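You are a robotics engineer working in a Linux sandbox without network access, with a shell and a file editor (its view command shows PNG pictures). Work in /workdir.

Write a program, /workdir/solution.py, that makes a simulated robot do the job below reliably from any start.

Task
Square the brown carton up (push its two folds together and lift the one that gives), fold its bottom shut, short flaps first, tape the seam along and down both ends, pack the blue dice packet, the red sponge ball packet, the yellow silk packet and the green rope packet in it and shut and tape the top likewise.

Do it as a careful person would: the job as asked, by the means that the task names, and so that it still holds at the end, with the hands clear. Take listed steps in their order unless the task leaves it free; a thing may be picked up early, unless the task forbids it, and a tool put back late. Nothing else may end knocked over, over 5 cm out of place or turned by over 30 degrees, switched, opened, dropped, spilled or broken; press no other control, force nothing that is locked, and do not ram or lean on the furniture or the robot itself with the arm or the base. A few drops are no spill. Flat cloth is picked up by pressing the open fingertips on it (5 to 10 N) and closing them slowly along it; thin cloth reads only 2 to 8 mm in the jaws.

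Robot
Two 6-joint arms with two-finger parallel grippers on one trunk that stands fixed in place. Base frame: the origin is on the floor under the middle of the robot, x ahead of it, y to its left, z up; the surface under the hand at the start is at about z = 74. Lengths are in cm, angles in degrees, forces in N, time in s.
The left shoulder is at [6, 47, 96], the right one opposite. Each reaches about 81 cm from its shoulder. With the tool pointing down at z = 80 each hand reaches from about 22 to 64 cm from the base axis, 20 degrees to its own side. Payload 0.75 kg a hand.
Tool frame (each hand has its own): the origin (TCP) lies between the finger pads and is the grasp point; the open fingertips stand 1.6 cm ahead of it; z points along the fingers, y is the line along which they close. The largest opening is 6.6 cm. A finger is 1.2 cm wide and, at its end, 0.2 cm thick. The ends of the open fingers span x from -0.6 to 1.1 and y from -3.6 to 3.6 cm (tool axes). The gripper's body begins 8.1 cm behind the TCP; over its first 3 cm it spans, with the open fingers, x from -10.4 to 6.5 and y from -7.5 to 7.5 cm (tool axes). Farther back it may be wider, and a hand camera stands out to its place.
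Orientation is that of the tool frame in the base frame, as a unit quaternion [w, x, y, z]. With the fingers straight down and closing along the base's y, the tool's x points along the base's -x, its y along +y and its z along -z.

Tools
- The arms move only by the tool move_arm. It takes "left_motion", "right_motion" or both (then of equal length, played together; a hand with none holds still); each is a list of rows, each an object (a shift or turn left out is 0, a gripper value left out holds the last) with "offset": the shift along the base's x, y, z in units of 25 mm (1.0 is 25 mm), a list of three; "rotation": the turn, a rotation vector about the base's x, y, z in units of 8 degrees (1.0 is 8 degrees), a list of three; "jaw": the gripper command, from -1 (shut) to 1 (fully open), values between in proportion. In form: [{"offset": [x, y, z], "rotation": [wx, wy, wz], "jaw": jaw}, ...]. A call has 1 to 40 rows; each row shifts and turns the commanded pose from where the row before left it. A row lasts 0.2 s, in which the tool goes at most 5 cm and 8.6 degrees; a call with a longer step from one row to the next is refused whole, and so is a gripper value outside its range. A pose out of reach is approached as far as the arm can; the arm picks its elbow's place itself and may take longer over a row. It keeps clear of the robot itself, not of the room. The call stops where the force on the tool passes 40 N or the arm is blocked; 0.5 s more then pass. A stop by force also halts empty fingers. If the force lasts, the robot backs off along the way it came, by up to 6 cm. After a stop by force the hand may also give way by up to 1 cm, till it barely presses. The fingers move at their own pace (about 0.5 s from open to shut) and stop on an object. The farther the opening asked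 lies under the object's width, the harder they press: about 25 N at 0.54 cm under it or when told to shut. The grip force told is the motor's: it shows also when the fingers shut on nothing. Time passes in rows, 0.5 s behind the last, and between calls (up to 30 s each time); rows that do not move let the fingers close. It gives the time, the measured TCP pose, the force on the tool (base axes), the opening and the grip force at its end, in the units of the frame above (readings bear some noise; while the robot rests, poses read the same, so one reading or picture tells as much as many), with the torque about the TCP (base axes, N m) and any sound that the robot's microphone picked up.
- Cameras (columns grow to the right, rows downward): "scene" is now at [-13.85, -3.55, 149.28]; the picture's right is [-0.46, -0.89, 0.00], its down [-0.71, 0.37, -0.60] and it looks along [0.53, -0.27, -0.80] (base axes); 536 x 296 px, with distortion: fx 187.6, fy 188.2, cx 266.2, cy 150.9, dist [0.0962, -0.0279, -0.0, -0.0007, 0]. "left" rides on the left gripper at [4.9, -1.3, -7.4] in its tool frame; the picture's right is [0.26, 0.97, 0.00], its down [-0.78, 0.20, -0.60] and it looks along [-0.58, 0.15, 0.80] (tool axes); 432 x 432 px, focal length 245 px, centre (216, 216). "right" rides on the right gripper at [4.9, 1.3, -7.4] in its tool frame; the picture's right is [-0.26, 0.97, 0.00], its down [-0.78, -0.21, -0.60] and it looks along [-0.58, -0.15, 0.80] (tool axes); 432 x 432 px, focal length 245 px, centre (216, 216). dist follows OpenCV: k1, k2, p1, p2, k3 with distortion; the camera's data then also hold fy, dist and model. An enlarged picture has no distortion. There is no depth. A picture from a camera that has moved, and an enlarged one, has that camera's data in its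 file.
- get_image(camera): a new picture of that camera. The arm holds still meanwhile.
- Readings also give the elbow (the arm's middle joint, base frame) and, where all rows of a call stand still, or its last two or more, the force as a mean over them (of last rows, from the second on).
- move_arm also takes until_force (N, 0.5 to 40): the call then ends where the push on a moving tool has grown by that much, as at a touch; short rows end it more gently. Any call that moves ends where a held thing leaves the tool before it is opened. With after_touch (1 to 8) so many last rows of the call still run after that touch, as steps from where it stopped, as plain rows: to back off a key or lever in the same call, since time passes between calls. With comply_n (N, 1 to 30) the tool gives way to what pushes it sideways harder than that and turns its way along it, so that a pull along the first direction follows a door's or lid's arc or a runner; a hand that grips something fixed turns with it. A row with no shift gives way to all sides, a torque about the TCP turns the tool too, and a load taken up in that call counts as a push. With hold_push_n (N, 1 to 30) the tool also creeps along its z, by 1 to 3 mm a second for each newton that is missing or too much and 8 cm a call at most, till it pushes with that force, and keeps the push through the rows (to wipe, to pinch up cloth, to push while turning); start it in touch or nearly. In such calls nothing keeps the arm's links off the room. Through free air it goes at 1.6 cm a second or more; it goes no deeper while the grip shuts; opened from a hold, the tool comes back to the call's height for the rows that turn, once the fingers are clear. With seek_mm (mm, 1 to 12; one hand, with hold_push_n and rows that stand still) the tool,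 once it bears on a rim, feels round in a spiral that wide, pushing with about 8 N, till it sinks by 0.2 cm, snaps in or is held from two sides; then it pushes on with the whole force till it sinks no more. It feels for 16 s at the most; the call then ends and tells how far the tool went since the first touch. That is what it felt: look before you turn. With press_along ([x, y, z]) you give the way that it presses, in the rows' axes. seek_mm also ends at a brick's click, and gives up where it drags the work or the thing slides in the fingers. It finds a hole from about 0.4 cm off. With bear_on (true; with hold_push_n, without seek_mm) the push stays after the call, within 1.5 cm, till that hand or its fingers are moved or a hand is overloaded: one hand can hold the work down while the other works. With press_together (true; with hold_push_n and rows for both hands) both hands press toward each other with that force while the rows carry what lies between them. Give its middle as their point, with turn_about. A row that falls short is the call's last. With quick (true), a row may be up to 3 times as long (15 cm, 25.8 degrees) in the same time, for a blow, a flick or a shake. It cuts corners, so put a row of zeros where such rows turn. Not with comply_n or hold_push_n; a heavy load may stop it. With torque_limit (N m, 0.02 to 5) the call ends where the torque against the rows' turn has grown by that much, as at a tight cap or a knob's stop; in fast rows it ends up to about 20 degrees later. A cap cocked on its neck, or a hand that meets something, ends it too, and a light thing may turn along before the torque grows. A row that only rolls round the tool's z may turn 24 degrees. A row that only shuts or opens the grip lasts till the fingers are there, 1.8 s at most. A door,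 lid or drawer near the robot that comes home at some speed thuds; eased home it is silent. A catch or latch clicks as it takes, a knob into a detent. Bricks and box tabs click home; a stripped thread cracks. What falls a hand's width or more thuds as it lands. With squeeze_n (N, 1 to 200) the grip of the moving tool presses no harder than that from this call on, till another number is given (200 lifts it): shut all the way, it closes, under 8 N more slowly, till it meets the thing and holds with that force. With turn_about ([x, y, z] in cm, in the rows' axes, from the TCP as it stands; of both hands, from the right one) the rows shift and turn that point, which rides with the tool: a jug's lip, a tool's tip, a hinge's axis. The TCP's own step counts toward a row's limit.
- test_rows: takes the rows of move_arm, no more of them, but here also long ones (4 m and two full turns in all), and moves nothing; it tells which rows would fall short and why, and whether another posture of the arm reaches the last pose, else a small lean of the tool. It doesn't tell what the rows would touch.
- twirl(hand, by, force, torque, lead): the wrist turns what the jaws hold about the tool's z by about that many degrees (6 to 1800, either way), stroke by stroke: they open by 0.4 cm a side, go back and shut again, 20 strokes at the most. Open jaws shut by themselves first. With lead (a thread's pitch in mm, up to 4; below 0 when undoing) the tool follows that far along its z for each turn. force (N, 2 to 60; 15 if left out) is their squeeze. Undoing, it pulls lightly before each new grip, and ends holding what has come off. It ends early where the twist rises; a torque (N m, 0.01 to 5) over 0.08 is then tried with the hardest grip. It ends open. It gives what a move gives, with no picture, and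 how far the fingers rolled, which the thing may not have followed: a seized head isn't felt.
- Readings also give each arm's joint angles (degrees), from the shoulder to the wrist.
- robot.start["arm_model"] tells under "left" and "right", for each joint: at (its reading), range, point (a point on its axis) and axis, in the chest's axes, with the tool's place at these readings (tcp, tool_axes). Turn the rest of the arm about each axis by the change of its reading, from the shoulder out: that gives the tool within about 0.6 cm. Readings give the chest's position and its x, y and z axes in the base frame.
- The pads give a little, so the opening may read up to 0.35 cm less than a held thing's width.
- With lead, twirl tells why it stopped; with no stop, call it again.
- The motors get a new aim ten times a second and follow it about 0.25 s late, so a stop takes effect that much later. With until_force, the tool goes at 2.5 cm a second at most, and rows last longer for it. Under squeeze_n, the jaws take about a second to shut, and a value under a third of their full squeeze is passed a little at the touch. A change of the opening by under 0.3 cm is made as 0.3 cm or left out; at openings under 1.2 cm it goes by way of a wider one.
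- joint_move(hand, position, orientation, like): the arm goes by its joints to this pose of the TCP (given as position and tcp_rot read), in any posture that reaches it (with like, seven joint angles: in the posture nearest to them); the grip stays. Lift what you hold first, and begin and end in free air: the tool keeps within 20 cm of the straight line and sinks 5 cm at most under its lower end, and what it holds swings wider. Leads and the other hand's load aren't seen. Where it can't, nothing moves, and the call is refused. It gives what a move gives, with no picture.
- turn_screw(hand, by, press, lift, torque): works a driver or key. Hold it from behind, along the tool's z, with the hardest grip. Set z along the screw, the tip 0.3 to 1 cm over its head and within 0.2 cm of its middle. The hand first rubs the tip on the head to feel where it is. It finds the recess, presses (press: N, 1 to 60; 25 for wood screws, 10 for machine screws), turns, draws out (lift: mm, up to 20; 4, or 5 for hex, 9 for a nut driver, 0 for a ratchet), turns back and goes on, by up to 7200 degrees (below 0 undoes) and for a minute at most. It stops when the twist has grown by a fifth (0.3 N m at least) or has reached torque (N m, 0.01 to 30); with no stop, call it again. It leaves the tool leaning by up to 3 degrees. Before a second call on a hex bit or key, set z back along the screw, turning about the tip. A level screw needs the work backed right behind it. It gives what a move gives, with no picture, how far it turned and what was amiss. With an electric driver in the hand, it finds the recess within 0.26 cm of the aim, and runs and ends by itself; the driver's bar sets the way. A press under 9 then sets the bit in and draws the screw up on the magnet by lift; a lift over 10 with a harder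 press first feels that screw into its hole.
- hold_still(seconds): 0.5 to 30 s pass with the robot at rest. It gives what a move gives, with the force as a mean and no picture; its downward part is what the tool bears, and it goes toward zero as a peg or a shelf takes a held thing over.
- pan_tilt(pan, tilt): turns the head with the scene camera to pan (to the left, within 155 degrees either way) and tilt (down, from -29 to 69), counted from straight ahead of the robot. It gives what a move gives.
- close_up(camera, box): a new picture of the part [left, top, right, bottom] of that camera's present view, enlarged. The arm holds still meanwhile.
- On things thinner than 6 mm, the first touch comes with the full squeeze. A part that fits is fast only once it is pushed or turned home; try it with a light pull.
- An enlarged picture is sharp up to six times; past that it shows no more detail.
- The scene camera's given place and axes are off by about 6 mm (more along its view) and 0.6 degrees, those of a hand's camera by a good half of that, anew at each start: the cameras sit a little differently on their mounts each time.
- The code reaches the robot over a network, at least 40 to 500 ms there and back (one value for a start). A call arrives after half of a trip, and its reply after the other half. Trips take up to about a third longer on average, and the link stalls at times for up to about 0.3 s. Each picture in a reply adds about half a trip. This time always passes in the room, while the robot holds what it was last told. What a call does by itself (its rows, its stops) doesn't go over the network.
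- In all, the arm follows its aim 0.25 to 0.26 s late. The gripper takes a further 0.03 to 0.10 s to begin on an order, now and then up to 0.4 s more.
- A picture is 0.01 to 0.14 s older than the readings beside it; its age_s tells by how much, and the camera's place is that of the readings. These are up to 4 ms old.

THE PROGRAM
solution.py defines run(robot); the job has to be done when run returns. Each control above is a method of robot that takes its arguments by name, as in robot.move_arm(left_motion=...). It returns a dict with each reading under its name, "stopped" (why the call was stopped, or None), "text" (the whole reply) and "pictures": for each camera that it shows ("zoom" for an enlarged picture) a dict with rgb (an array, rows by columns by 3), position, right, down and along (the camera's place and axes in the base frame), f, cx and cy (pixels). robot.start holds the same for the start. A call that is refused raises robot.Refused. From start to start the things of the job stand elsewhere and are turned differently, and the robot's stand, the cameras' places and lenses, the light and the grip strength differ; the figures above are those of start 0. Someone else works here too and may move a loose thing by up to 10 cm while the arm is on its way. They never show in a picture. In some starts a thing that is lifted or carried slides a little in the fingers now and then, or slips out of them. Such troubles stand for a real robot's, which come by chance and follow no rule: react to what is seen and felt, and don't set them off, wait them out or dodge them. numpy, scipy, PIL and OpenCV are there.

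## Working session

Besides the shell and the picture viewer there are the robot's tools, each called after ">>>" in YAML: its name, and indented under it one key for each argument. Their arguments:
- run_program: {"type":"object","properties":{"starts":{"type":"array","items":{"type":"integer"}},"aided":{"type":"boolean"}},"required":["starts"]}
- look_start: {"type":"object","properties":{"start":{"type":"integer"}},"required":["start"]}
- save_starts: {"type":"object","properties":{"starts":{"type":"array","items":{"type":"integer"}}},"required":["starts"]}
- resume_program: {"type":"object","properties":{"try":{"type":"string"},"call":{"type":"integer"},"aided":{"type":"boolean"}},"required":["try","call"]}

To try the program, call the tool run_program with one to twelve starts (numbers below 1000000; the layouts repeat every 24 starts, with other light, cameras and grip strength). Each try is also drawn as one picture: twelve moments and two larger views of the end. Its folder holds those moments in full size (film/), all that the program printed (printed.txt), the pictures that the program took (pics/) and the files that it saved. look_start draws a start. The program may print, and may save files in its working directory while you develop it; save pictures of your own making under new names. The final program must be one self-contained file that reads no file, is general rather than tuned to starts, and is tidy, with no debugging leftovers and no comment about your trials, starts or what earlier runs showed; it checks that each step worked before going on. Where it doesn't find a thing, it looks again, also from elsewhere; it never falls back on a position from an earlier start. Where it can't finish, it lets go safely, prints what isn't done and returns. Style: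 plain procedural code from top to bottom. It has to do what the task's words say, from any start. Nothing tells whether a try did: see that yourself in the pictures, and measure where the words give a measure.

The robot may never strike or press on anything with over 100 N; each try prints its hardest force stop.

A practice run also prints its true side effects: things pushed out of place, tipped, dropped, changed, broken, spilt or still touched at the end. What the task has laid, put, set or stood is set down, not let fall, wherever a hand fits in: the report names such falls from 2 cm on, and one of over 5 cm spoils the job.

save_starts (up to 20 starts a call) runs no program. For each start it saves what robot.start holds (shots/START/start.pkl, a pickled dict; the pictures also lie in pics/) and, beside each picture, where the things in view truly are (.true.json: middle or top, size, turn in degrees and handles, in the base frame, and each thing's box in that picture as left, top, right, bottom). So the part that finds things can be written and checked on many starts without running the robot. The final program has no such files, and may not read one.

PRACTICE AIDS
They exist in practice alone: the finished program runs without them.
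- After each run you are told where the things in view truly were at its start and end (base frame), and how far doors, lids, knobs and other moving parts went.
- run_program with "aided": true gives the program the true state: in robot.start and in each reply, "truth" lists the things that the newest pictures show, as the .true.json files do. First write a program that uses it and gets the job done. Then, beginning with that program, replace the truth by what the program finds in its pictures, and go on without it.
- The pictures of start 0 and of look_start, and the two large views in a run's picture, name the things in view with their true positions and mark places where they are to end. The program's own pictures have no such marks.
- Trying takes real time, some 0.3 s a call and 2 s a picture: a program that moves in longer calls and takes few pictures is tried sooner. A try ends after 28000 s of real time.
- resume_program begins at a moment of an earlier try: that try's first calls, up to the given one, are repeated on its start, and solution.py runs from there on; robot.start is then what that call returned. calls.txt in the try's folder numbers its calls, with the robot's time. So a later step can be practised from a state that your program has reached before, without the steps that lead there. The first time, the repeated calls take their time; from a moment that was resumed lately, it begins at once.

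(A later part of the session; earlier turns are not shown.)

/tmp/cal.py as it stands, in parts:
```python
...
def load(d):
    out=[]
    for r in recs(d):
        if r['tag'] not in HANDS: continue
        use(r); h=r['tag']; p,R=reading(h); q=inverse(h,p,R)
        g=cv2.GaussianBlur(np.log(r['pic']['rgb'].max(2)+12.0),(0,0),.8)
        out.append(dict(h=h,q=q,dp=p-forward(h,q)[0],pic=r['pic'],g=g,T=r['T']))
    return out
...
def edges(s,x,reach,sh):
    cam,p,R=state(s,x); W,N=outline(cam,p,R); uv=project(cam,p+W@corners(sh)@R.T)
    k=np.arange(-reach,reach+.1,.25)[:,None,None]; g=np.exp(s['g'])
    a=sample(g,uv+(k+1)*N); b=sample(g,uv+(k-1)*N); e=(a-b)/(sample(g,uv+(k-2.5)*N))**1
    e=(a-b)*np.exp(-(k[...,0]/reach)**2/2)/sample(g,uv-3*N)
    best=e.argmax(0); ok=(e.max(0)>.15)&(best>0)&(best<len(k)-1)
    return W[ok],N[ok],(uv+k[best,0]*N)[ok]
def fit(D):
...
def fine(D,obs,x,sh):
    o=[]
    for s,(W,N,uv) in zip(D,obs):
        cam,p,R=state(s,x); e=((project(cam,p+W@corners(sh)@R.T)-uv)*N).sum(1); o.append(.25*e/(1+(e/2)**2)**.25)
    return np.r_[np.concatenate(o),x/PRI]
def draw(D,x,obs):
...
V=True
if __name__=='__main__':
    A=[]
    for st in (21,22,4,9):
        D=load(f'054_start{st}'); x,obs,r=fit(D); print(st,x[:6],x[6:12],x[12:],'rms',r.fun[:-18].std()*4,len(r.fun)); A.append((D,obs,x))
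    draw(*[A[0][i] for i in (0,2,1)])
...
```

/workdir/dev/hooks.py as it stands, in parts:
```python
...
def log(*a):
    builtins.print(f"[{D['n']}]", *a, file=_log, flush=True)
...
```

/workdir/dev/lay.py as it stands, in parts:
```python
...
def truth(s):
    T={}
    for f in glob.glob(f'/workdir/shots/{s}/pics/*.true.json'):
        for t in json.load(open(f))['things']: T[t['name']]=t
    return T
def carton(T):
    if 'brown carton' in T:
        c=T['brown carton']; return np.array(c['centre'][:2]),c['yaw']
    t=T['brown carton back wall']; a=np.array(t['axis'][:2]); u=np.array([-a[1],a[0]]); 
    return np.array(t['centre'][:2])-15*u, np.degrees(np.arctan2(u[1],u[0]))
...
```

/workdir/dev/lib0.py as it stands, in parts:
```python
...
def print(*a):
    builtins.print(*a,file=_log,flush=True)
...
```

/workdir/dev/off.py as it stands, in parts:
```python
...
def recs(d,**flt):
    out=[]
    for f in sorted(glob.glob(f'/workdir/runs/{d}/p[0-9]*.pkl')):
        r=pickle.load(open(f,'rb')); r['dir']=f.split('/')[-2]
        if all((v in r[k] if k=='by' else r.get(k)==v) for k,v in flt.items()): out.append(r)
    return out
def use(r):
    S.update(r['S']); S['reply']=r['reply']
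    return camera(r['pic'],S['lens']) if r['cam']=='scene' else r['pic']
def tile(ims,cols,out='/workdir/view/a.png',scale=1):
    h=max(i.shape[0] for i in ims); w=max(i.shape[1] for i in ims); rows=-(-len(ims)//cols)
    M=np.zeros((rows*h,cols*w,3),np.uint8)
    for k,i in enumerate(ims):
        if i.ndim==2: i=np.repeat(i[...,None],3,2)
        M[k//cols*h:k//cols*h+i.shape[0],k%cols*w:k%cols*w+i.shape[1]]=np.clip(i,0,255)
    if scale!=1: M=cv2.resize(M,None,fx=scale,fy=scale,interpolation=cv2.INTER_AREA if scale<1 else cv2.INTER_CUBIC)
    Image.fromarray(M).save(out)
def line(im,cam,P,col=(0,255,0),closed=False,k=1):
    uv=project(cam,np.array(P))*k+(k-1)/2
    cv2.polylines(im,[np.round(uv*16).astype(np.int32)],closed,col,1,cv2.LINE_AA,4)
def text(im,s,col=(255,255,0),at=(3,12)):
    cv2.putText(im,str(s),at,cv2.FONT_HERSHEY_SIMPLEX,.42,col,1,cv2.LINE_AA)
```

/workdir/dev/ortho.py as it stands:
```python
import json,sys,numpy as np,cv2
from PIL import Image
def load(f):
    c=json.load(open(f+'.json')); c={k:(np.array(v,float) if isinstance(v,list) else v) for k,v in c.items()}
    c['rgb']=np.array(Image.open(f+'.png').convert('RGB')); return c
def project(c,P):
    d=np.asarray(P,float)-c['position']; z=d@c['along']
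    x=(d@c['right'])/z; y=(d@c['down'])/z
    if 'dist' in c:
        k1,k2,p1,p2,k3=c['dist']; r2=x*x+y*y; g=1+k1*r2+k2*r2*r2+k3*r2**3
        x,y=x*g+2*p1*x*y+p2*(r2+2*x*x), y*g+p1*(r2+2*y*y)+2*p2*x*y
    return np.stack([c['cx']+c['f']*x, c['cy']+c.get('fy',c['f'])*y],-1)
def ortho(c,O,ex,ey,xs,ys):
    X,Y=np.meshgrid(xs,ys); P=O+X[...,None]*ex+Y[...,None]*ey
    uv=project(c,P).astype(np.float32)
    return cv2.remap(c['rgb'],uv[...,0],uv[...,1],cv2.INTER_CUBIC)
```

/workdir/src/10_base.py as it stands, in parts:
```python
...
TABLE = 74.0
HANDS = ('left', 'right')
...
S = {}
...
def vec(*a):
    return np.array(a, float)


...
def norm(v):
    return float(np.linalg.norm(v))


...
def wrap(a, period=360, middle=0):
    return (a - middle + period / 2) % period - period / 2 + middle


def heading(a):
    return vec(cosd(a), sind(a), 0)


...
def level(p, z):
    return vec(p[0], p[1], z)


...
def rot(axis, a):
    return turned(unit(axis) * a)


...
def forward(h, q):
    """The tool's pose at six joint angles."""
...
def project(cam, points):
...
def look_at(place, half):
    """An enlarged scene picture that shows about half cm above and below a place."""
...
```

View /workdir/view/a.png

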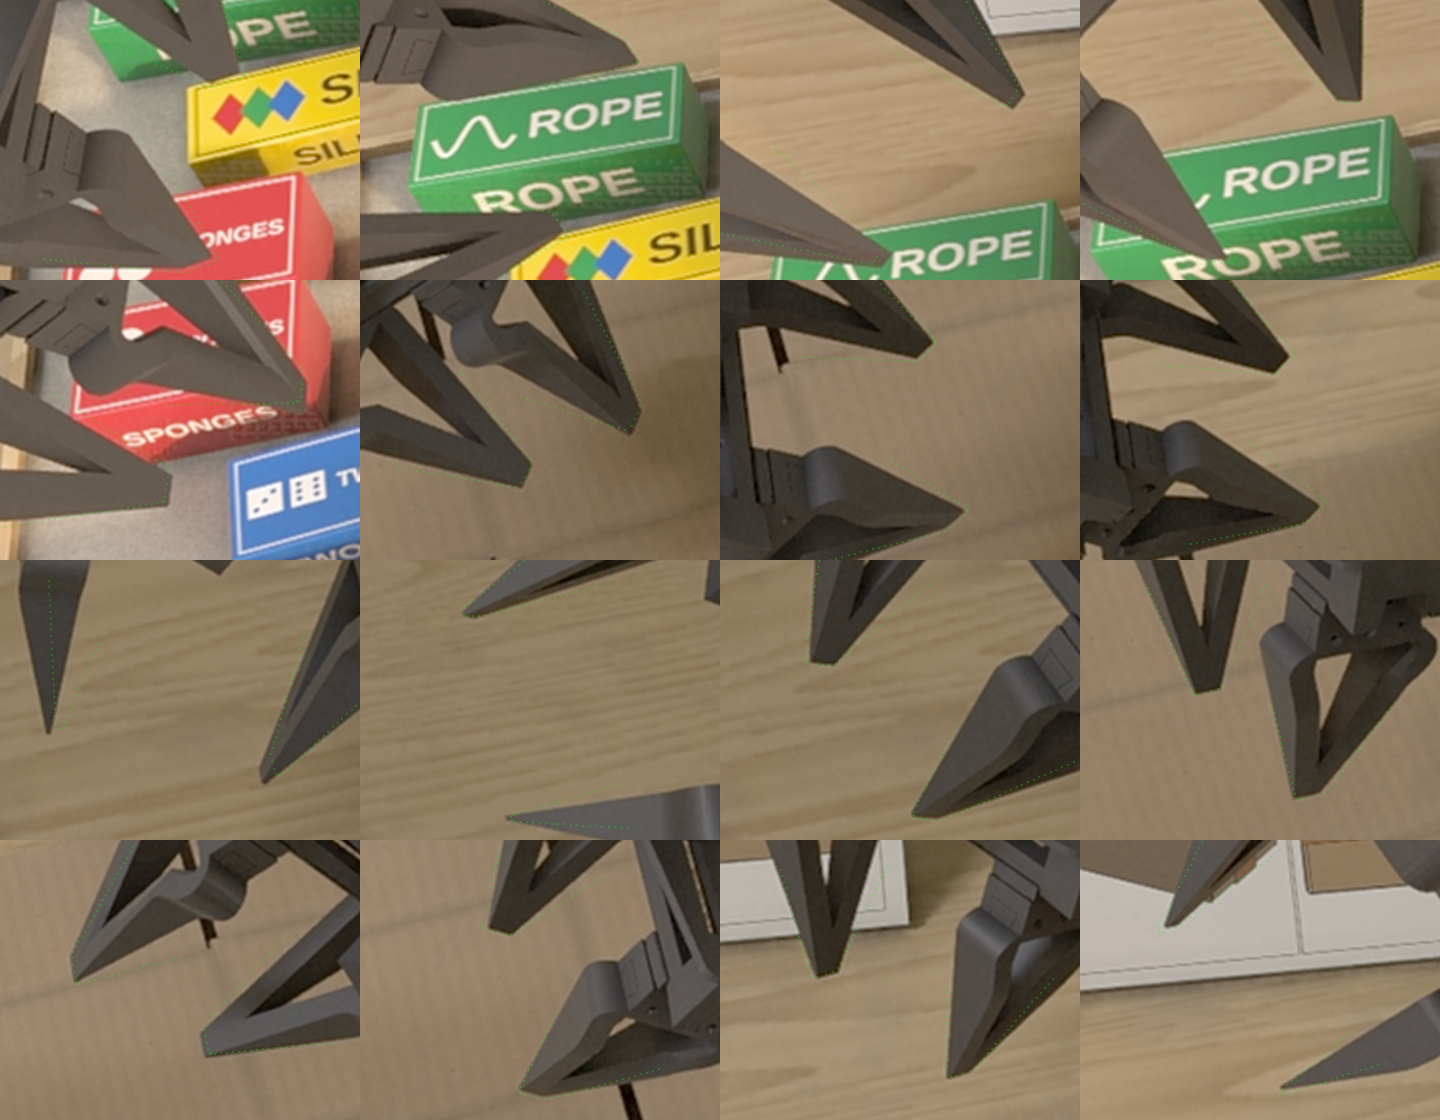

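```bash
cd /workdir; cat > /tmp/cal2.py <<'EOF'
src=open('/tmp/cal.py').read().split("if __name__")[0]; exec(src)
import sys
MIR=int(sys.argv[1])
def finger(sy,sh,L=4.0):
    x0,x1,y0,y1=sh[:4]; P=np.array([(x,y,1.6) for x in (x0,x1) for y in (y0,y1)]+[(sh[4+2*i],sh[5+2*i],1.6-L) for i in range(4)])
    return P*vec(1 if MIR else sy,sy,1)
SHAPE=vec(-.5,.6,3.3,3.5, -1.9,3.4,-1.9,4.9,1.9,3.4,1.9,4.9); V=False
A=[]
for st in (21,22,4,9):
    D=load(f'054_start{st}'); x,obs,r=fit(D); A.append([D,obs,x])
for reach in (9,9,7,5,4,3,2.5):
    for a in A: a[1]=[edges(s,a[2],reach,SHAPE) for s in a[0]]
    def res(y): return np.concatenate([fine(D,obs,y[12+18*i:30+18*i],y[:12]) for i,(D,obs,x) in enumerate(A)]+[(y[:12]-SHAPE)*1])
    sp=np.zeros((len(res(np.concatenate([SHAPE]+[a[2] for a in A]))),84),bool)
    r=least_squares(res,np.concatenate([SHAPE]+[a[2] for a in A]),max_nfev=6); SHAPE=r.x[:12]
    for i,a in enumerate(A): a[2]=r.x[12+18*i:30+18*i]
    print(SHAPE,r.fun.std()*4,len(r.fun))
print(r.x[12:].reshape(4,-1))
if MIR: draw(*[A[0][i] for i in (0,2,1)])
EOF
export OMP_NUM_THREADS=1; (python3 /tmp/cal2.py 0 > /tmp/o0 &) ; time python3 /tmp/cal2.py 1; sleep 3; cat /tmp/o0
```

```text
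[-0.15  0.82  3.29  3.48 -1.63  3.71 -1.7   5.24  1.57  3.7   1.63  5.27] 0.8056513461093131 5821
[-0.14  0.85  3.28  3.47 -1.63  3.71 -1.7   5.23  1.62  3.71  1.63  5.26] 0.6667669456468928 5740
[-0.14  0.85  3.28  3.47 -1.63  3.71 -1.7   5.23  1.62  3.71  1.63  5.26] 0.6065816855453606 5732
[-0.14  0.85  3.28  3.47 -1.63  3.71 -1.7   5.23  1.62  3.71  1.63  5.26] 0.5542238868948738 5716
[-0.14  0.85  3.28  3.47 -1.63  3.71 -1.7   5.23  1.62  3.71  1.63  5.26] 0.5197671202969683 5707
[-0.14  0.85  3.28  3.47 -1.63  3.71 -1.7   5.23  1.62  3.71  1.63  5.26] 0.4918703508927527 5705
[-0.14  0.85  3.28  3.47 -1.63  3.71 -1.7   5.23  1.62  3.71  1.63  5.26] 0.4736686055367603 5695
[[-1.05 -0.04 -0.35  3.4   0.28  1.35  0.1  -0.45  0.12  0.44 -0.92  1.08 -0.65  0.12  0.12 -0.36  0.05  0.04]
 [-0.61  0.78 -0.01  2.76  1.74 -0.97 -1.18  0.35 -0.36  4.09  1.34 -2.38  0.51  0.51  0.5  -0.44 -0.32  0.12]
 [-0.17 -0.18 -0.29  2.51  2.26  0.24  0.25 -0.35 -0.45  1.17 -0.91 -1.75 -0.19  0.37 -0.67 -0.09  0.32  1.  ]
 [-0.82 -0.35  0.07  3.08  1.26  0.77 -0.08 -0.12 -0.58  0.92  1.39 -2.42 -0.53  0.26  0.01  0.2  -0.7  -0.24]]
[-0.4   0.42  3.24  3.54 -1.69  3.74 -1.74  5.24  1.79  3.76  1.8   5.2 ] 1.184458545891655 5816
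[-0.41  0.44  3.24  3.53 -1.69  3.76 -1.73  5.25  1.72  3.73  1.81  5.2 ] 1.1307969971119851 5831
[-0.41  0.44  3.24  3.53 -1.69  3.76 -1.73  5.25  1.72  3.73  1.81  5.2 ] 1.0831540362113994 5806
[-0.41  0.44  3.23  3.53 -1.69  3.77 -1.74  5.25  1.71  3.73  1.82  5.2 ] 1.0384351324540817 5792
[-0.4   0.42  3.23  3.53 -1.69  3.77 -1.74  5.25  1.72  3.74  1.82  5.2 ] 0.9902391161943349 5750
[-0.39  0.41  3.23  3.54 -1.7   3.77 -1.75  5.25  1.73  3.74  1.82  5.2 ] 0.9080873489620974 5663
[-0.37  0.4   3.22  3.55 -1.71  3.78 -1.75  5.26  1.73  3.74  1.83  5.2 ] 0.8454709054984736 5581
[[-1.06  0.25  0.    3.26  0.53  1.75  0.17 -0.1   0.39  0.21 -0.87  1.66 -0.43  0.17 -0.05 -0.45  0.42  0.09]
 [-0.64  1.03  0.36  2.56  2.02 -0.56 -1.1   0.6  -0.    3.93  1.4  -1.95  0.67  0.61  0.31 -0.56  0.    0.14]
 [-0.15  0.07  0.09  2.28  2.58  0.64  0.32 -0.05 -0.2   0.99 -0.84 -1.13  0.05  0.5  -0.79 -0.22  0.71  1.03]
 [-0.8  -0.08  0.42  2.9   1.57  1.13 -0.    0.19 -0.32  0.72  1.41 -1.9  -0.27  0.38 -0.09  0.08 -0.28 -0.21]]
real	0m29.239s
user	0m28.422s
sys	0m0.386s
```

```bash
cd /workdir; cat > /tmp/ev.py <<'EOF'
exec(open('/workdir/dev/off.py').read())
X={21:[-1.05,-0.04,-0.35,3.4,0.28,1.35,0.1,-0.45,0.12,0.44,-0.92,1.08],22:[-0.61,0.78,-0.01,2.76,1.74,-0.97,-1.18,0.35,-0.36,4.09,1.34,-2.38]}
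def ev(st,x):
    out,am=pickle.load(open(f'/workdir/runs/053_start{st}/cal.pkl','rb'))
    for h in HANDS:
        D=[d for d in out if d['h']==h and not d['bad']]; o=np.array(x[:6] if h=='left' else x[6:12])
        if st==21 and h=='right': D=D[:20]
        P=[];R=[]
        for d in D:
            p,Q=forward(h,d['q']+o); P.append(p+d['p']-forward(h,d['q'])[0]); R.append(Q)
        P=np.array(P);R=np.array(R); c=np.array([d['T']['centre'] for d in D])
        r=least_squares(lambda y:(P+R@y[:3]+y[3:]-c).ravel(),np.zeros(6))
        print(st,h,'in tool',r.x[:3],'shift true-model',r.x[3:],'sd',r.fun.reshape(-1,3).std(0))
if __name__=='__main__':
    for st in X: ev(st,X[st])
EOF
python3 /tmp/ev.py
```

```text
21 left in tool [ 0.65 -0.    0.41] shift true-model [-0.07 -0.29 -0.27] sd [0.09 0.12 0.2 ]
21 right in tool [-0.22 -0.01  0.94] shift true-model [-0.11 -0.22 -0.16] sd [0.07 0.07 0.35]
22 left in tool [-0.61 -0.02  0.14] shift true-model [ 0.46 -0.4   0.24] sd [0.09 0.05 0.12]
22 right in tool [ 0.28 -0.01  0.45] shift true-model [ 0.29 -0.4   0.25] sd [0.04 0.05 0.14]
```

```bash
cd /workdir; python3 dev/lay.py; cat > /tmp/a.py <<'EOF'
exec(open('/workdir/dev/off.py').read())
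import ortho as O
ims=[]
for s in range(24):
    c=O.load(f'/workdir/shots/{s}/pics/000_scene') if os.path.exists(f'/workdir/shots/{s}/pics/000_scene.png') else None
    xs=np.arange(45,-75,-.4); ys=np.arange(85,15,-.4)
    im=O.ortho(c,vec(0,0,74),vec(0,1,0),vec(1,0,0),xs,ys).copy()
    for x in (20,30,40,60): cv2.line(im,(0,int((85-x)/.4)),(8,int((85-x)/.4)),(0,255,0)); cv2.line(im,(112,int((85-x)/.4)),(118,int((85-x)/.4)),(0,255,0))
    text(im,s); ims.append(im)
tile(ims,5)
EOF
python3 /tmp/a.py
```

```text
0 C [ 41. -26.] -71 FL [ 38. -16.] dL 70 azL -63 FR [ 50. -51.] dR 44 pk 10 gun [ 48. -57.] 7.0 tray [41.  6.] -99.0
1 C [ 44. -14.] -91 FL [44. -3.] dL 62 azL -53 FR [ 43. -40.] dR 38 pk 7 gun [ 54. -47.] 3.0 tray [50. 16.] 1.0
2 C [49. -2.] -88 FL [49.  9.] dL 57 azL -41 FR [ 50. -27.] dR 48 pk 8 gun [0 0] None tray [50. 24.] -85.0
3 C [ 43. -12.] -89 FL [43. -1.] dL 61 azL -52 FR [ 44. -38.] dR 39 pk 8 gun [ 51. -48.] 29.0 tray [48. 16.] 102.0
4 C [ 35. -14.] -7 FL [ 24. -13.] dL 63 azL -73 FR [ 61. -18.] dR 62 pk -29 gun [ 44. -44.] 17.0 tray [48. 14.] 0.0
5 C [47. -9.] -96 FL [48.  2.] dL 62 azL -47 FR [ 45. -35.] dR 40 pk 9 gun [0 0] None tray [50. 18.] -96.0
6 C [ 45. -10.] -117 FL [50. -1.] dL 65 azL -47 FR [ 33. -34.] dR 31 pk 4 gun [ 51. -43.] 8.0 tray [44. 20.] 175.0
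7 C [ 43. -17.] -90 FL [43. -6.] dL 65 azL -55 FR [ 43. -43.] dR 37 pk 9 gun [0 0] None tray [49. 10.] 89.0
8 C [ 39. -13.] -72 FL [35. -2.] dL 57 azL -59 FR [ 47. -38.] dR 42 pk 7 gun [ 48. -50.] 11.0 tray [40. 16.] -97.0
9 C [ 48. -22.] -90 FL [ 48. -11.] dL 72 azL -54 FR [ 48. -48.] dR 42 pk 5 gun [ 56. -58.] 10.0 tray [0 0] None
10 C [ 48. -25.] -85 FL [ 47. -14.] dL 74 azL -56 FR [ 50. -51.] dR 44 pk 13 gun [0 0] None tray [56.  8.] -94.0
11 C [44. -9.] -76 FL [42.  2.] dL 58 azL -52 FR [ 51. -34.] dR 47 pk 5 gun [0 0] None tray [52. 18.] 77.0
12 C [ 52. -21.] -102 FL [ 54. -10.] dL 75 azL -50 FR [ 47. -47.] dR 41 pk 7 gun [0 0] None tray [0 0] None
13 C [ 40. -16.] -116 FL [44. -6.] dL 65 azL -54 FR [ 28. -39.] dR 24 pk 2 gun [ 48. -46.] 9.0 tray [39. 13.] 105.0
14 C [ 41. -16.] -104 FL [44. -5.] dL 64 azL -54 FR [ 35. -41.] dR 29 pk 14 gun [0 0] None tray [0 0] None
15 C [ 39. -14.] 16 FL [ 29. -17.] dL 68 azL -71 FR [64. -7.] dR 70 pk -38 gun [ 48. -48.] 16.0 tray [44. 17.] -97.0
16 C [ 46. -17.] -57 FL [40. -8.] dL 64 azL -59 FR [ 60. -39.] dR 54 pk 4 gun [ 52. -51.] 10.0 tray [44. 10.] -87.0
17 C [ 38. -18.] -62 FL [33. -8.] dL 62 azL -64 FR [ 50. -41.] dR 44 pk 3 gun [ 48. -54.] 5.0 tray [43. 10.] 102.0
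18 C [44. -9.] -97 FL [45.  2.] dL 60 azL -49 FR [ 41. -35.] dR 37 pk 9 gun [0 0] None tray [50. 21.] 102.0
19 C [ 44. -25.] -111 FL [ 48. -14.] dL 75 azL -55 FR [ 35. -49.] dR 29 pk 11 gun [ 51. -58.] 11.0 tray [37. 14.] -3.0
20 C [ 39. -12.] -90 FL [39. -1.] dL 58 azL -55 FR [ 39. -38.] dR 35 pk 7 gun [ 43. -49.] 13.0 tray [40. 14.] -90.0
21 C [37. -4.] -88 FL [37.  7.] dL 51 azL -52 FR [ 38. -30.] dR 36 pk 7 gun [ 44. -38.] 12.0 tray [44. 21.] -89.0
22 C [ 38. -12.] -90 FL [38. -1.] dL 58 azL -56 FR [ 38. -38.] dR 33 pk 11 gun [0 0] None tray [39. 18.] -90.0
23 C [42. -8.] -88 FL [41.  3.] dL 56 azL -51 FR [ 43. -34.] dR 39 pk 7 gun [ 49. -41.] 22.0 tray [45. 19.] -91.0
```

View /workdir/view/a.png

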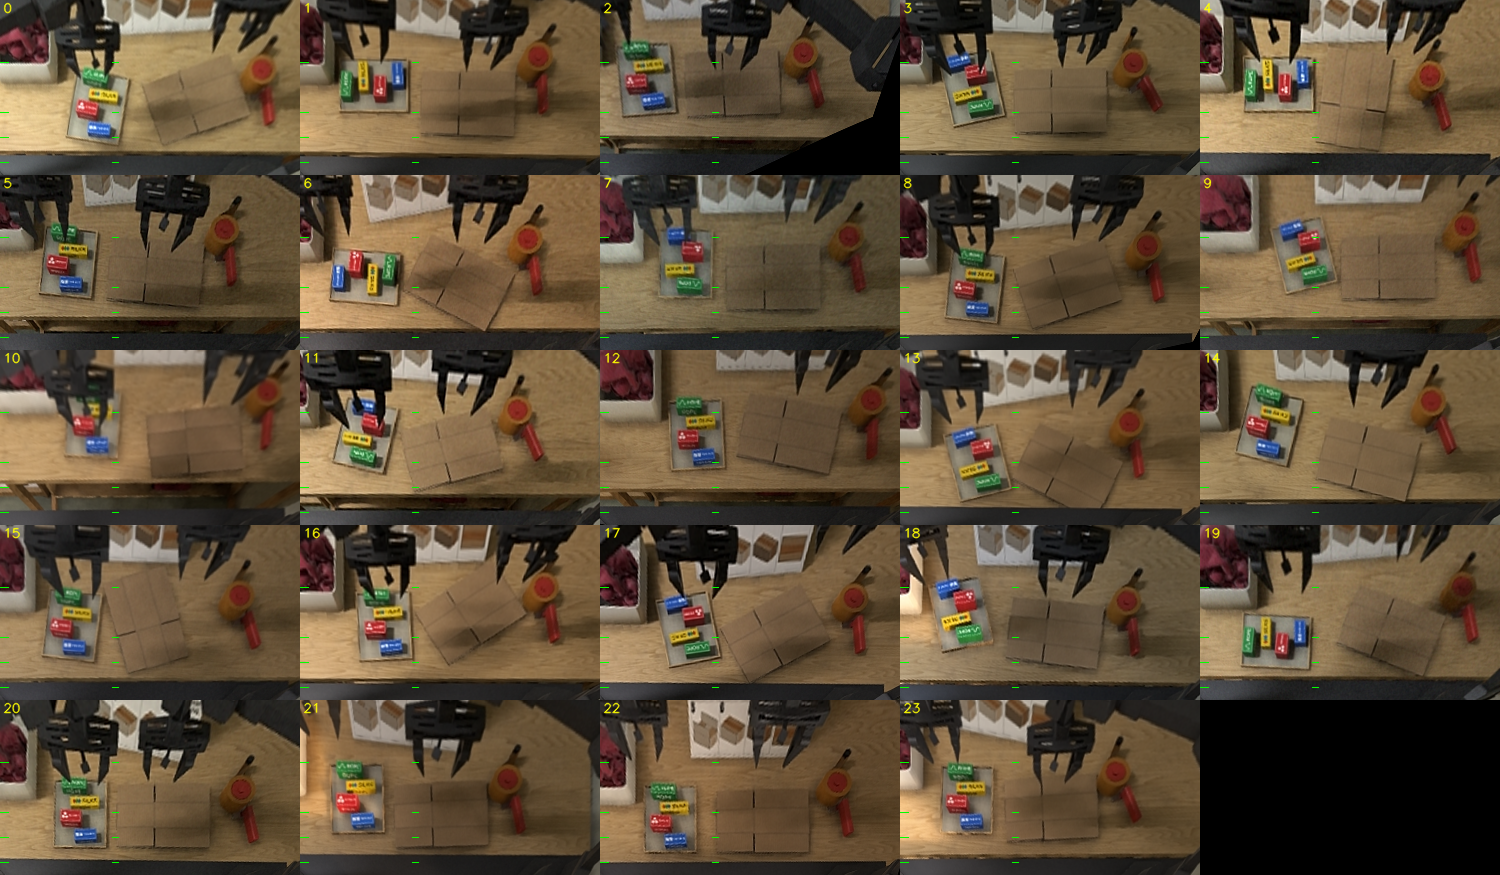

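```bash
cd /workdir; cat > /tmp/a.py <<'EOF'
exec(open('/workdir/dev/off.py').read())
def plan(cam,z,res=.25):
    X,Y=np.meshgrid(np.arange(72,16,-res),np.arange(30,-66,-res),indexing='ij')
    uv=project(cam,np.stack([X,Y,X*0+z],-1)).astype(np.float32)
    return cv2.remap(cam['rgb'].astype(np.float32),uv[...,0],uv[...,1],cv2.INTER_LINEAR)
ims=[]
for s in (21,4,9,22):
    R=recs(f'054_start{s}'); cam=use(R[1]); im=plan(cam,75); L=np.log(cv2.GaussianBlur(im,(0,0),1)+4)
    g=np.log(im.sum(2)+12); bh=cv2.morphologyEx(g,cv2.MORPH_BLACKHAT,np.ones((7,7)))
    c=L[...,0]+L[...,2]-2*L[...,1]; c2=L[...,0]-L[...,2]
    ims+=[im*1.4,bh*400,128+(c-np.median(c))*700,128+(c2-np.median(c2))*300]
tile(ims,4)
EOF
python3 /tmp/a.py
```

```text
(no output)
```

View /workdir/view/a.png

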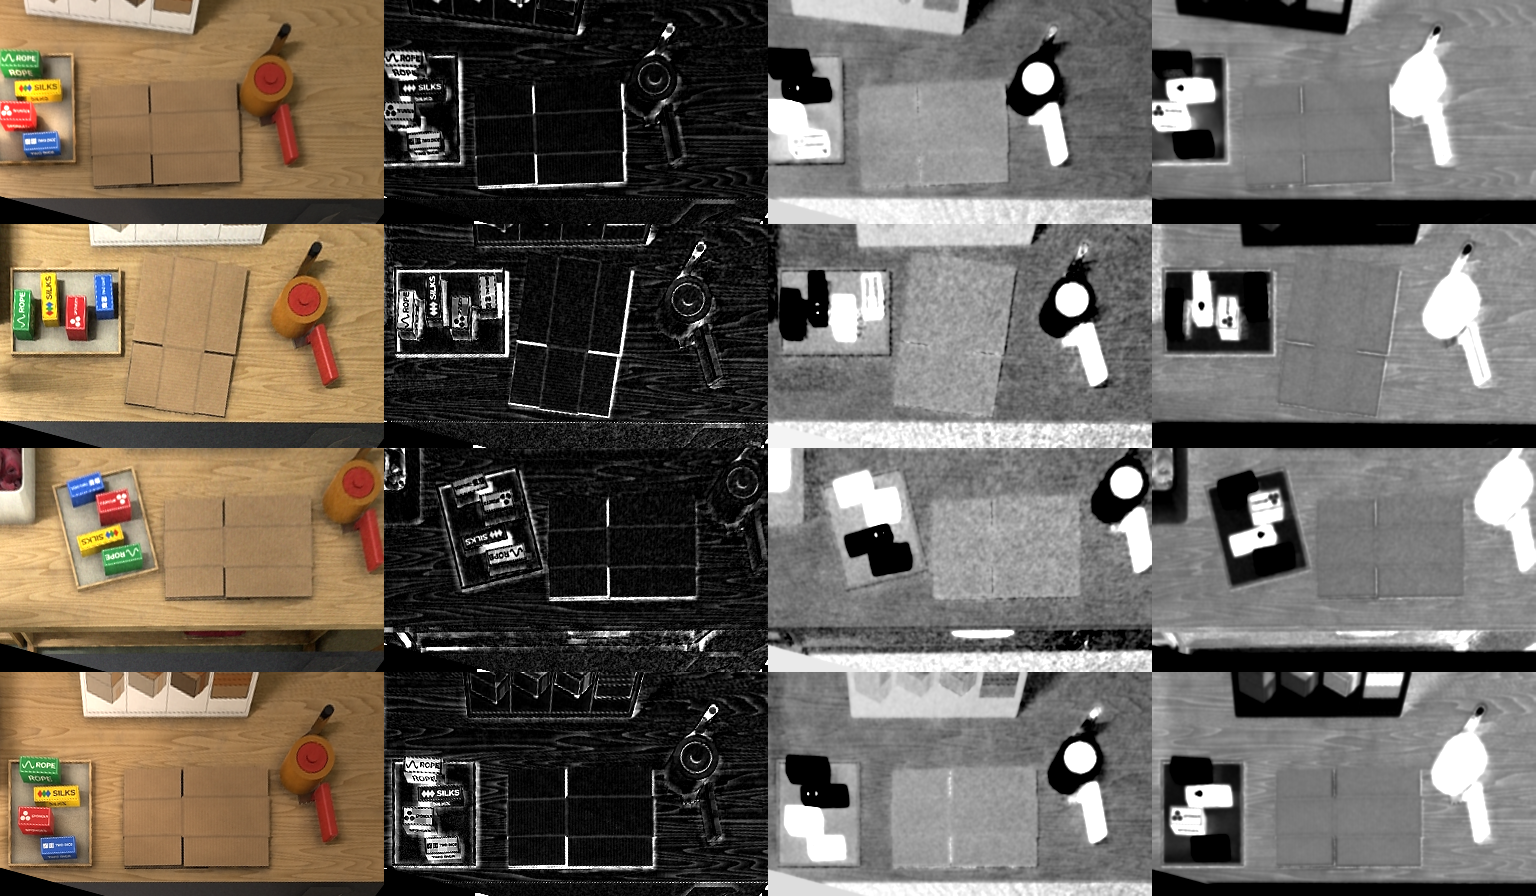

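```bash
cd /workdir; cat > /tmp/a.py <<'EOF'
exec(open('/workdir/dev/off.py').read())
import ortho as O, lay
rows={}
for s in range(24):
    c=O.load(f'/workdir/shots/{s}/pics/000_scene'); T=lay.truth(s); im=c['rgb'].astype(float)
    def col(P):
        uv=np.round(O.project(c,np.array(P))).astype(int); p=im[uv[:,1].clip(0,295),uv[:,0].clip(0,535)]+4
        return np.c_[np.log(p[:,0]/p[:,1]),np.log(p[:,2]/p[:,1]),p.max(1)]
    C,y=lay.carton(T); u=heading(y); w=np.cross(Z,u); C=level(C,75)
    card=np.median(col([C+u*a+w*b for a in range(-9,24,2) for b in range(-10,11,2)]),0)
    wood=np.median(col([vec(x,yy,74) for x in range(32,60,2) for yy in range(-65,25,2) if not(-13<(vec(x,yy,75)-C)@u<28 and abs((vec(x,yy,75)-C)@w)<14)]),0)
    rows.setdefault('wood',[]).append(wood); rows.setdefault('card',[]).append(card-wood*vec(1,1,0))
    for n,t in T.items():
        if 'packet' in n and 'goal' not in n:
            a=heading(t['yaw']); b=np.cross(Z,a); P=vec(*t['centre'])+Z*t['size'][2]/2
            v=col([P+a*i+b*j for i in np.linspace(-3,3,9) for j in (-1,0,1)]); v=v[np.argsort(-np.hypot(v[:,0],v[:,1]))[:14]]
            if np.median(v[:,2])>60: rows.setdefault(n,[]).append(np.median(v,0)-wood*vec(1,1,0))
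        if 'gun' in n:
            R=rot(Z,t['yaw']); G=vec(*t['centre'])
            rows.setdefault('hub',[]).append(np.median(col([G+R@vec(3.5,.75,2.9)+heading(a)*1.5 for a in range(0,360,30)]),0)-wood*vec(1,1,0))
            rows.setdefault('roll',[]).append(np.median(col([G+R@vec(3.5,.75,2.4)+heading(a)*4.8 for a in range(0,360,30)]),0)-wood*vec(1,1,0))
        if 'tray' in n:
            R=rot(Z,t['yaw']); G=vec(*t['centre']); v=col([G+R@vec(a,b,0) for a in range(-8,9,2) for b in range(-11,12,2)]); v=v[np.argsort(np.hypot(v[:,0],v[:,1]))[:40]]
            rows.setdefault('tray',[]).append(np.median(v,0)-wood*vec(1,1,0))
for k,v in rows.items(): v=np.array(v); print(k,len(v),'min',v.min(0),'med',np.median(v,0),'max',v.max(0))
v=np.array(rows['card']); print(np.sort(v[:,0]+v[:,1]))
print({k:v for k,v in lay.truth(4)['stock tray'].items()}); print(lay.truth(4)['red tape gun'])
EOF
python3 /tmp/a.py
```

```text
wood 24 min [ 0.14 -0.42 94.5 ] med [  0.22  -0.4  113.25] max [  0.27  -0.31 165.  ]
card 24 min [-0.    0.01 86.  ] med [  0.01   0.05 112.  ] max [  0.03   0.07 146.  ]
blue dice packet 24 min [ -0.83   0.87 128.  ] med [ -0.72   0.98 152.75] max [ -0.54   1.07 204.5 ]
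red sponge ball packet 24 min [ 0.66  0.34 61.  ] med [  0.9    0.38 166.  ] max [  1.18   0.45 210.  ]
yellow silk packet 24 min [-0.22 -1.93 66.5 ] med [ -0.02  -1.11 165.25] max [  0.07  -0.42 233.  ]
green rope packet 22 min [-1.11 -0.41 66.5 ] med [ -0.89  -0.22 114.5 ] max [ -0.22  -0.1  155.5 ]
tray 21 min [ -0.18   0.22 111.5 ] med [ -0.16   0.26 135.  ] max [ -0.1    0.28 176.  ]
hub 15 min [ 0.79  0.1  72.5 ] med [  0.89   0.15 111.  ] max [  0.96   0.22 141.5 ]
roll 15 min [ 0.18 -0.44 80.5 ] med [  0.23  -0.34 105.5 ] max [  0.28  -0.24 139.5 ]
[0.03 0.04 0.04 0.04 0.05 0.05 0.05 0.05 0.05 0.06 0.06 0.06 0.06 0.06 0.06 0.06 0.06 0.06 0.06 0.06 0.07 0.07 0.07 0.07]
{'name': 'stock tray', 'centre': [48.3, 14.0, 74.6], 'size': [21.0, 27.0, 1.3], 'yaw': 0.0, 'tilt': 0, 'foot_top_z': [74.0, 75.3], 'box': [130, 124, 297, 247]}
{'name': 'red tape gun', 'centre': [44.4, -43.8, 76.9], 'size': [30.7, 12.5, 5.8], 'yaw': 17.0, 'tilt': 0, 'foot_top_z': [74.0, 79.8], 'handles': [[36.0, -48.2, 76.9]]}
```

```bash
cd /workdir; cat > src/20_see.py <<'EOF'


# ---------------------------------------------------------------- finding things in pictures

# Length, width and height of each packet.
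PACKETS = {'blue': (8.5, 4.2, 2.8), 'red': (7.8, 4.6, 3.8), 'yellow': (11, 3.6, 2.4), 'green': (9.5, 4, 3.4)}
TRAY_FLOOR = TABLE + 0.6


def block(x, y, z):
    return np.array([(a, b, c) for a in x for b in y for c in z], float)


def drum(x, y, radius, z):
    return np.array([vec(x, y, c) + heading(a) * radius for a in range(0, 360, 15) for c in z])


# The tape gun in its own axes: x from the handle to the roller, z along the roll's axis.
GUN_HANDLE = block((-15.35, -3.3), (-2.9, -0.7), (-1.5, 1.5))
GUN_HUB = drum(3.5, 0.75, 3.7, (2.5,))
GUN_ROLL = drum(3.5, 0.75, 5.5, (-2.4, 2.4))
GUN_ROLLER = vec(14.1, -5.0, 0)
GUN_HEIGHT = TABLE + 2.9


def colours(rgb):
    """Maps of what each pixel of a picture looks like, mostly from 0 to 1."""
    logs = np.log(cv2.GaussianBlur(rgb.astype(np.float32), (0, 0), 0.7) + 4)
    r, b = logs[..., 0] - logs[..., 1], logs[..., 2] - logs[..., 1]
    light = np.log(rgb.astype(np.float32).sum(-1) + 12)

    def over(v, width=0.2):
        return np.clip(0.5 + v / width, 0, 1)

    wood = S.get('wood', vec(0.24, -0.45))
    return {'blue': over(-0.1 - r) * over(b - 0.25),
            'red': over(r - 0.68),
            'yellow': over(-0.95 - b, 0.4) * over(0.38 - r, 0.1),
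            'green': over(-0.22 - r) * over(-0.1 - b),
            'orange': over(r - wood[0] - 0.1, 0.1) * over(wood[1] - 0.15 - b, 0.15),
            'other': np.clip(np.hypot(r - wood[0], b - wood[1]) / 0.25, 0, 1),
            'card': np.clip((r + b - wood.sum()) / 0.07, -1, 2),
            'slot': np.clip(cv2.morphologyEx(light, cv2.MORPH_BLACKHAT, np.ones((11, 11))) / 0.5, 0, 1),
            'light': light, 'r': r, 'b': b}


def sample(image, uv):
    return ndimage.map_coordinates(image, [uv[..., 1], uv[..., 0]], order=1, mode='nearest')


def plan_view(cam, image, middle, half, cell):
    """A map of the picture laid out on the level plane through middle: rows along x, columns along y."""
    x, y = np.mgrid[-half[0]:half[0] + 1, -half[1]:half[1] + 1] * cell
    uv = project(cam, middle + np.stack([x, y, 0 * x], -1)).astype(np.float32)
    return cv2.remap(image, uv[..., 0], uv[..., 1], cv2.INTER_LINEAR, borderMode=cv2.BORDER_REPLICATE)


def match(cam, model, middle, reach, yaws, cell):
    """The place near middle and the turn at which a model fits a picture best, and how well.

    The model lists (map, weight, convex solids): inside the solids' outline that map is high.
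    """
    maps = colours(cam['rgb'])
    size = max(np.linalg.norm(s, axis=1).max() for _, _, solids in model for s in solids)
    half = int(1.2 * size / cell) + 10
    span = (np.ones(2) * reach / cell).astype(int)
    views = [plan_view(cam, maps[name], middle, span + half, cell) for name, _, _ in model]
    best = None, None, -np.inf
    for yaw in yaws:
        score = 0
        for view, (_, weight, solids) in zip(views, model):
            mask = np.zeros((2 * half + 1,) * 2, np.uint8)
            for solid in solids:
                rays = middle + solid @ rot(Z, yaw).T - cam['place']
                shadow = cam['place'] + rays * (middle[2] - cam['place'][2]) / rays[:, 2:] - middle
                corners = np.round((shadow[:, 1::-1] / cell + half) * 16).astype(np.int32)
                cv2.fillConvexPoly(mask, cv2.convexHull(corners), 255, cv2.LINE_AA, 4)
            mask = mask.astype(np.float32) / 255
            band = mask - cv2.GaussianBlur(mask, (0, 0), 4)
            score = score + cv2.matchTemplate(view, band, cv2.TM_CCORR) * weight / (band * mask).sum()
        if score.max() > best[2]:
            at = np.unravel_index(score.argmax(), score.shape) - span
            best = middle + vec(*at, 0) * cell, float(yaw), float(score.max())
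    return best


def locate(model, middle, reach, yaws, half, least):
    """Finds a model in a wide picture and measures it in a close one. None if it is not there."""
    cam = look_at(middle, min(34, half + 0.6 * np.max(reach)))
    place, yaw, _ = match(cam, model, middle, reach, yaws, 0.4)
    place, yaw, _ = match(cam, model, place, 3, yaw + np.arange(-9, 10, 3), 0.2)
    if np.max(reach) > 6:
        cam = look_at(place, half)
    place, yaw, score = match(cam, model, place, 1.5, yaw + np.arange(-4, 4.1, 1), 0.12)
    return (place, yaw) if score > least else None


def flat_model():
    slots = [block((-3.75, -3.25), (5.1 * s, 12.4 * s), (0.4,)) for s in (1, -1)]
    return [('card', 0.5, [block((-18.5, 18.5), (-12.45, 12.45), (-0.5, 0))]), ('slot', 0.7, slots)]


def gun_model():
    return [('red', 0.7, [GUN_HANDLE, GUN_HUB]), ('orange', 0.3, [GUN_ROLL])]


def packet_model(name):
    return [(name, 1, [block(*[(-v / 2, v / 2) for v in PACKETS[name]])])]


def tray_model():
    return [('other', 1, [block((-9.9, 9.9), (-12.9, 12.9), (0,))])]
EOF
cat > /tmp/a.py <<'EOF'
exec(open('/workdir/dev/off.py').read())
import lay,time
for s in (21,4,9,22):
    R=recs(f'054_start{s}'); cam=use(R[1]); T=lay.truth(s); T.update(R[4]['T'])
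    m=colours(cam['rgb']); S['wood']=vec(*[np.median(plan_view(cam,m[k],vec(45,-25,74),(30,80),.5)) for k in 'rb']); print(s,S['wood'])
    def go(name,model,mid,reach,yaws,tp,ty,per,zs):
        t=time.time(); p,y,s0=match(cam,model,mid,reach,yaws,.4); p,y,s1=match(cam,model,p,3,y+np.arange(-9,10,3),.2); t1=time.time()-t
        c=min([use(r) for r in R[2:5]],key=lambda c:np.abs((project(c,p)-(268,147))/(268,147)).max())
        p,y,s2=match(c,model,p,1.5,y+np.arange(-4,4.1,1),.12)
        print('  ',name,(p-tp)[:2],'%.0f'%wrap(y-ty,per),'%.2f %.2f %.2f'%(s0,s1,s2),'%.1fs %.1fs'%(t1,time.time()-t)); return p
    C,y=lay.carton(T)
    go('flat',flat_model(),vec(45,-20,74.7),(16,24),range(0,360,6),level(C,74.7)+heading(y)*7.5,y,360,0)
    g=T['red tape gun']; go('gun',gun_model(),vec(48,-45,76.9),(16,22),range(0,360,10),vec(*g['centre']),g['yaw'],360,0)
    P=[]
    for n in PACKETS:
        t=[v for k,v in T.items() if k.startswith(n) and 'packet' in k][0]
        P.append(go(n,packet_model(n),vec(45,8,TRAY_FLOOR+PACKETS[n][2]/2),(23,26),range(0,180,12),vec(*t['centre']),t['yaw'],180,0))
    t=T.get('stock tray',dict(centre=[0,0,0],yaw=0)); go('tray',tray_model(),level(np.mean(P,0),74.6),5,range(0,180,6),vec(*t['centre']),t['yaw'],180,0)
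EOF
python3 /tmp/a.py
```

```text
21 [ 0.24 -0.37]Traceback (most recent call last):
  File "/tmp/a.py", line 12, in <module>
    go('flat',flat_model(),vec(45,-20,74.7),(16,24),range(0,360,6),level(C,74.7)+heading(y)*7.5,y,360,0)
    ~~^^^^^^^^^^^^^^^^^^^^^^^^^^^^^^^^^^^^^^^^^^^^^^^^^^^^^^^^^^^^^^^^^^^^^^^^^^^^^^^^^^^^^^^^^^^^^^^^^^
  File "/tmp/a.py", line 7, in go
    t=time.time(); p,y,s0=match(cam,model,mid,reach,yaws,.4); p,y,s1=match(cam,model,p,3,y+np.arange(-9,10,3),.2); t1=time.time()-t
                          ~~~~~^^^^^^^^^^^^^^^^^^^^^^^^^^^^^
  File "/workdir/src/20_see.py", line 80, in match
    score = score + cv2.matchTemplate(view, band, cv2.TM_CCORR) * weight / (band * mask).sum()
                    ~~~~~~~~~~~~~~~~~^^^^^^^^^^^^^^^^^^^^^^^^^^
cv2.error: OpenCV(4.12.0) /io/opencv/modules/imgproc/src/templmatch.cpp:1168: error: (-215:Assertion failed) (depth == CV_8U || depth == CV_32F) && type == _templ.type() && _img.dims() <= 2 in function 'matchTemplate'
```

```bash
cd /workdir; sed -i 's/return cv2.remap(image, uv/return cv2.remap(np.float32(image), uv/' src/20_see.py; python3 /tmp/a.py
```

```text
21 [ 0.24 -0.37]
   flat [  1.82 -14.5 ] -180 0.61 0.54 0.60 0.3s 0.4s
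   gun [1.06 0.8 ] -1 0.78 0.71 0.69 0.1s 0.2s
   blue [1.24 0.8 ] 0 0.60 0.59 0.53 0.0s 0.0s
   red [1.32 0.72] 2 0.70 0.72 0.70 0.0s 0.0s
   yellow [1.14 0.8 ] -1 0.66 0.55 0.57 0.0s 0.0s
   green [1.1 0.7] -3 0.73 0.59 0.59 0.0s 0.0s
   tray [1.68 1.  ] 0 0.47 0.35 0.42 0.1s 0.1s
4 [ 0.21 -0.36]
   flat [ 1.55 -1.42] 0 0.61 0.70 0.71 0.3s 0.4s
   gun [ 1.8  -1.32] -1 0.79 0.74 0.69 0.1s 0.2s
   blue [ 1.98 -0.58] 0 0.82 0.83 0.90 0.0s 0.0s
   red [ 1.86 -0.2 ] 6 0.72 0.66 0.57 0.0s 0.0s
   yellow [ 2.06 -0.12] 1 0.73 0.67 0.59 0.0s 0.0s
   green [ 2.  -0.2] 1 0.85 0.72 0.78 0.0s 0.0s
   tray [2.13 0.07] 0 0.53 0.46 0.48 0.1s 0.1s
9 [ 0.21 -0.33]
   flat [-0.56  0.1 ] 1 0.65 0.72 0.80 0.3s 0.4s
   gun [-0.32  0.48] 0 0.85 0.71 0.68 0.1s 0.2s
   blue [-1.58 -0.1 ] 0 0.66 0.52 0.49 0.0s 0.0s
   red [-0.92  0.22] -1 0.67 0.51 0.48 0.0s 0.0s
   yellow [-1.2  -0.28] 1 0.58 0.46 0.52 0.0s 0.0s
   green [-0.9  -0.02] 1 0.79 0.80 0.77 0.0s 0.0s
   tray [52.73  3.88] -77 0.57 0.43 0.42 0.1s 0.1s
22 [ 0.27 -0.4 ]
   flat [-1.84  0.5 ] 0 0.69 0.72 0.65 0.3s 0.4s
   gun [-2.32  1.4 ] 0 0.78 0.70 0.61 0.1s 0.2s
   blue [-2.18  0.52] 0 0.56 0.56 0.46 0.0s 0.0s
   red [-2.    0.18] 0 0.63 0.62 0.59 0.0s 0.0s
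   yellow [-2.52  0.38] -1 0.61 0.56 0.50 0.0s 0.0s
   green [-2.28 -0.1 ] 1 0.75 0.64 0.58 0.0s 0.0s
   tray [-0.74  0.21] -1 0.58 0.38 0.30 0.1s 0.1s
```

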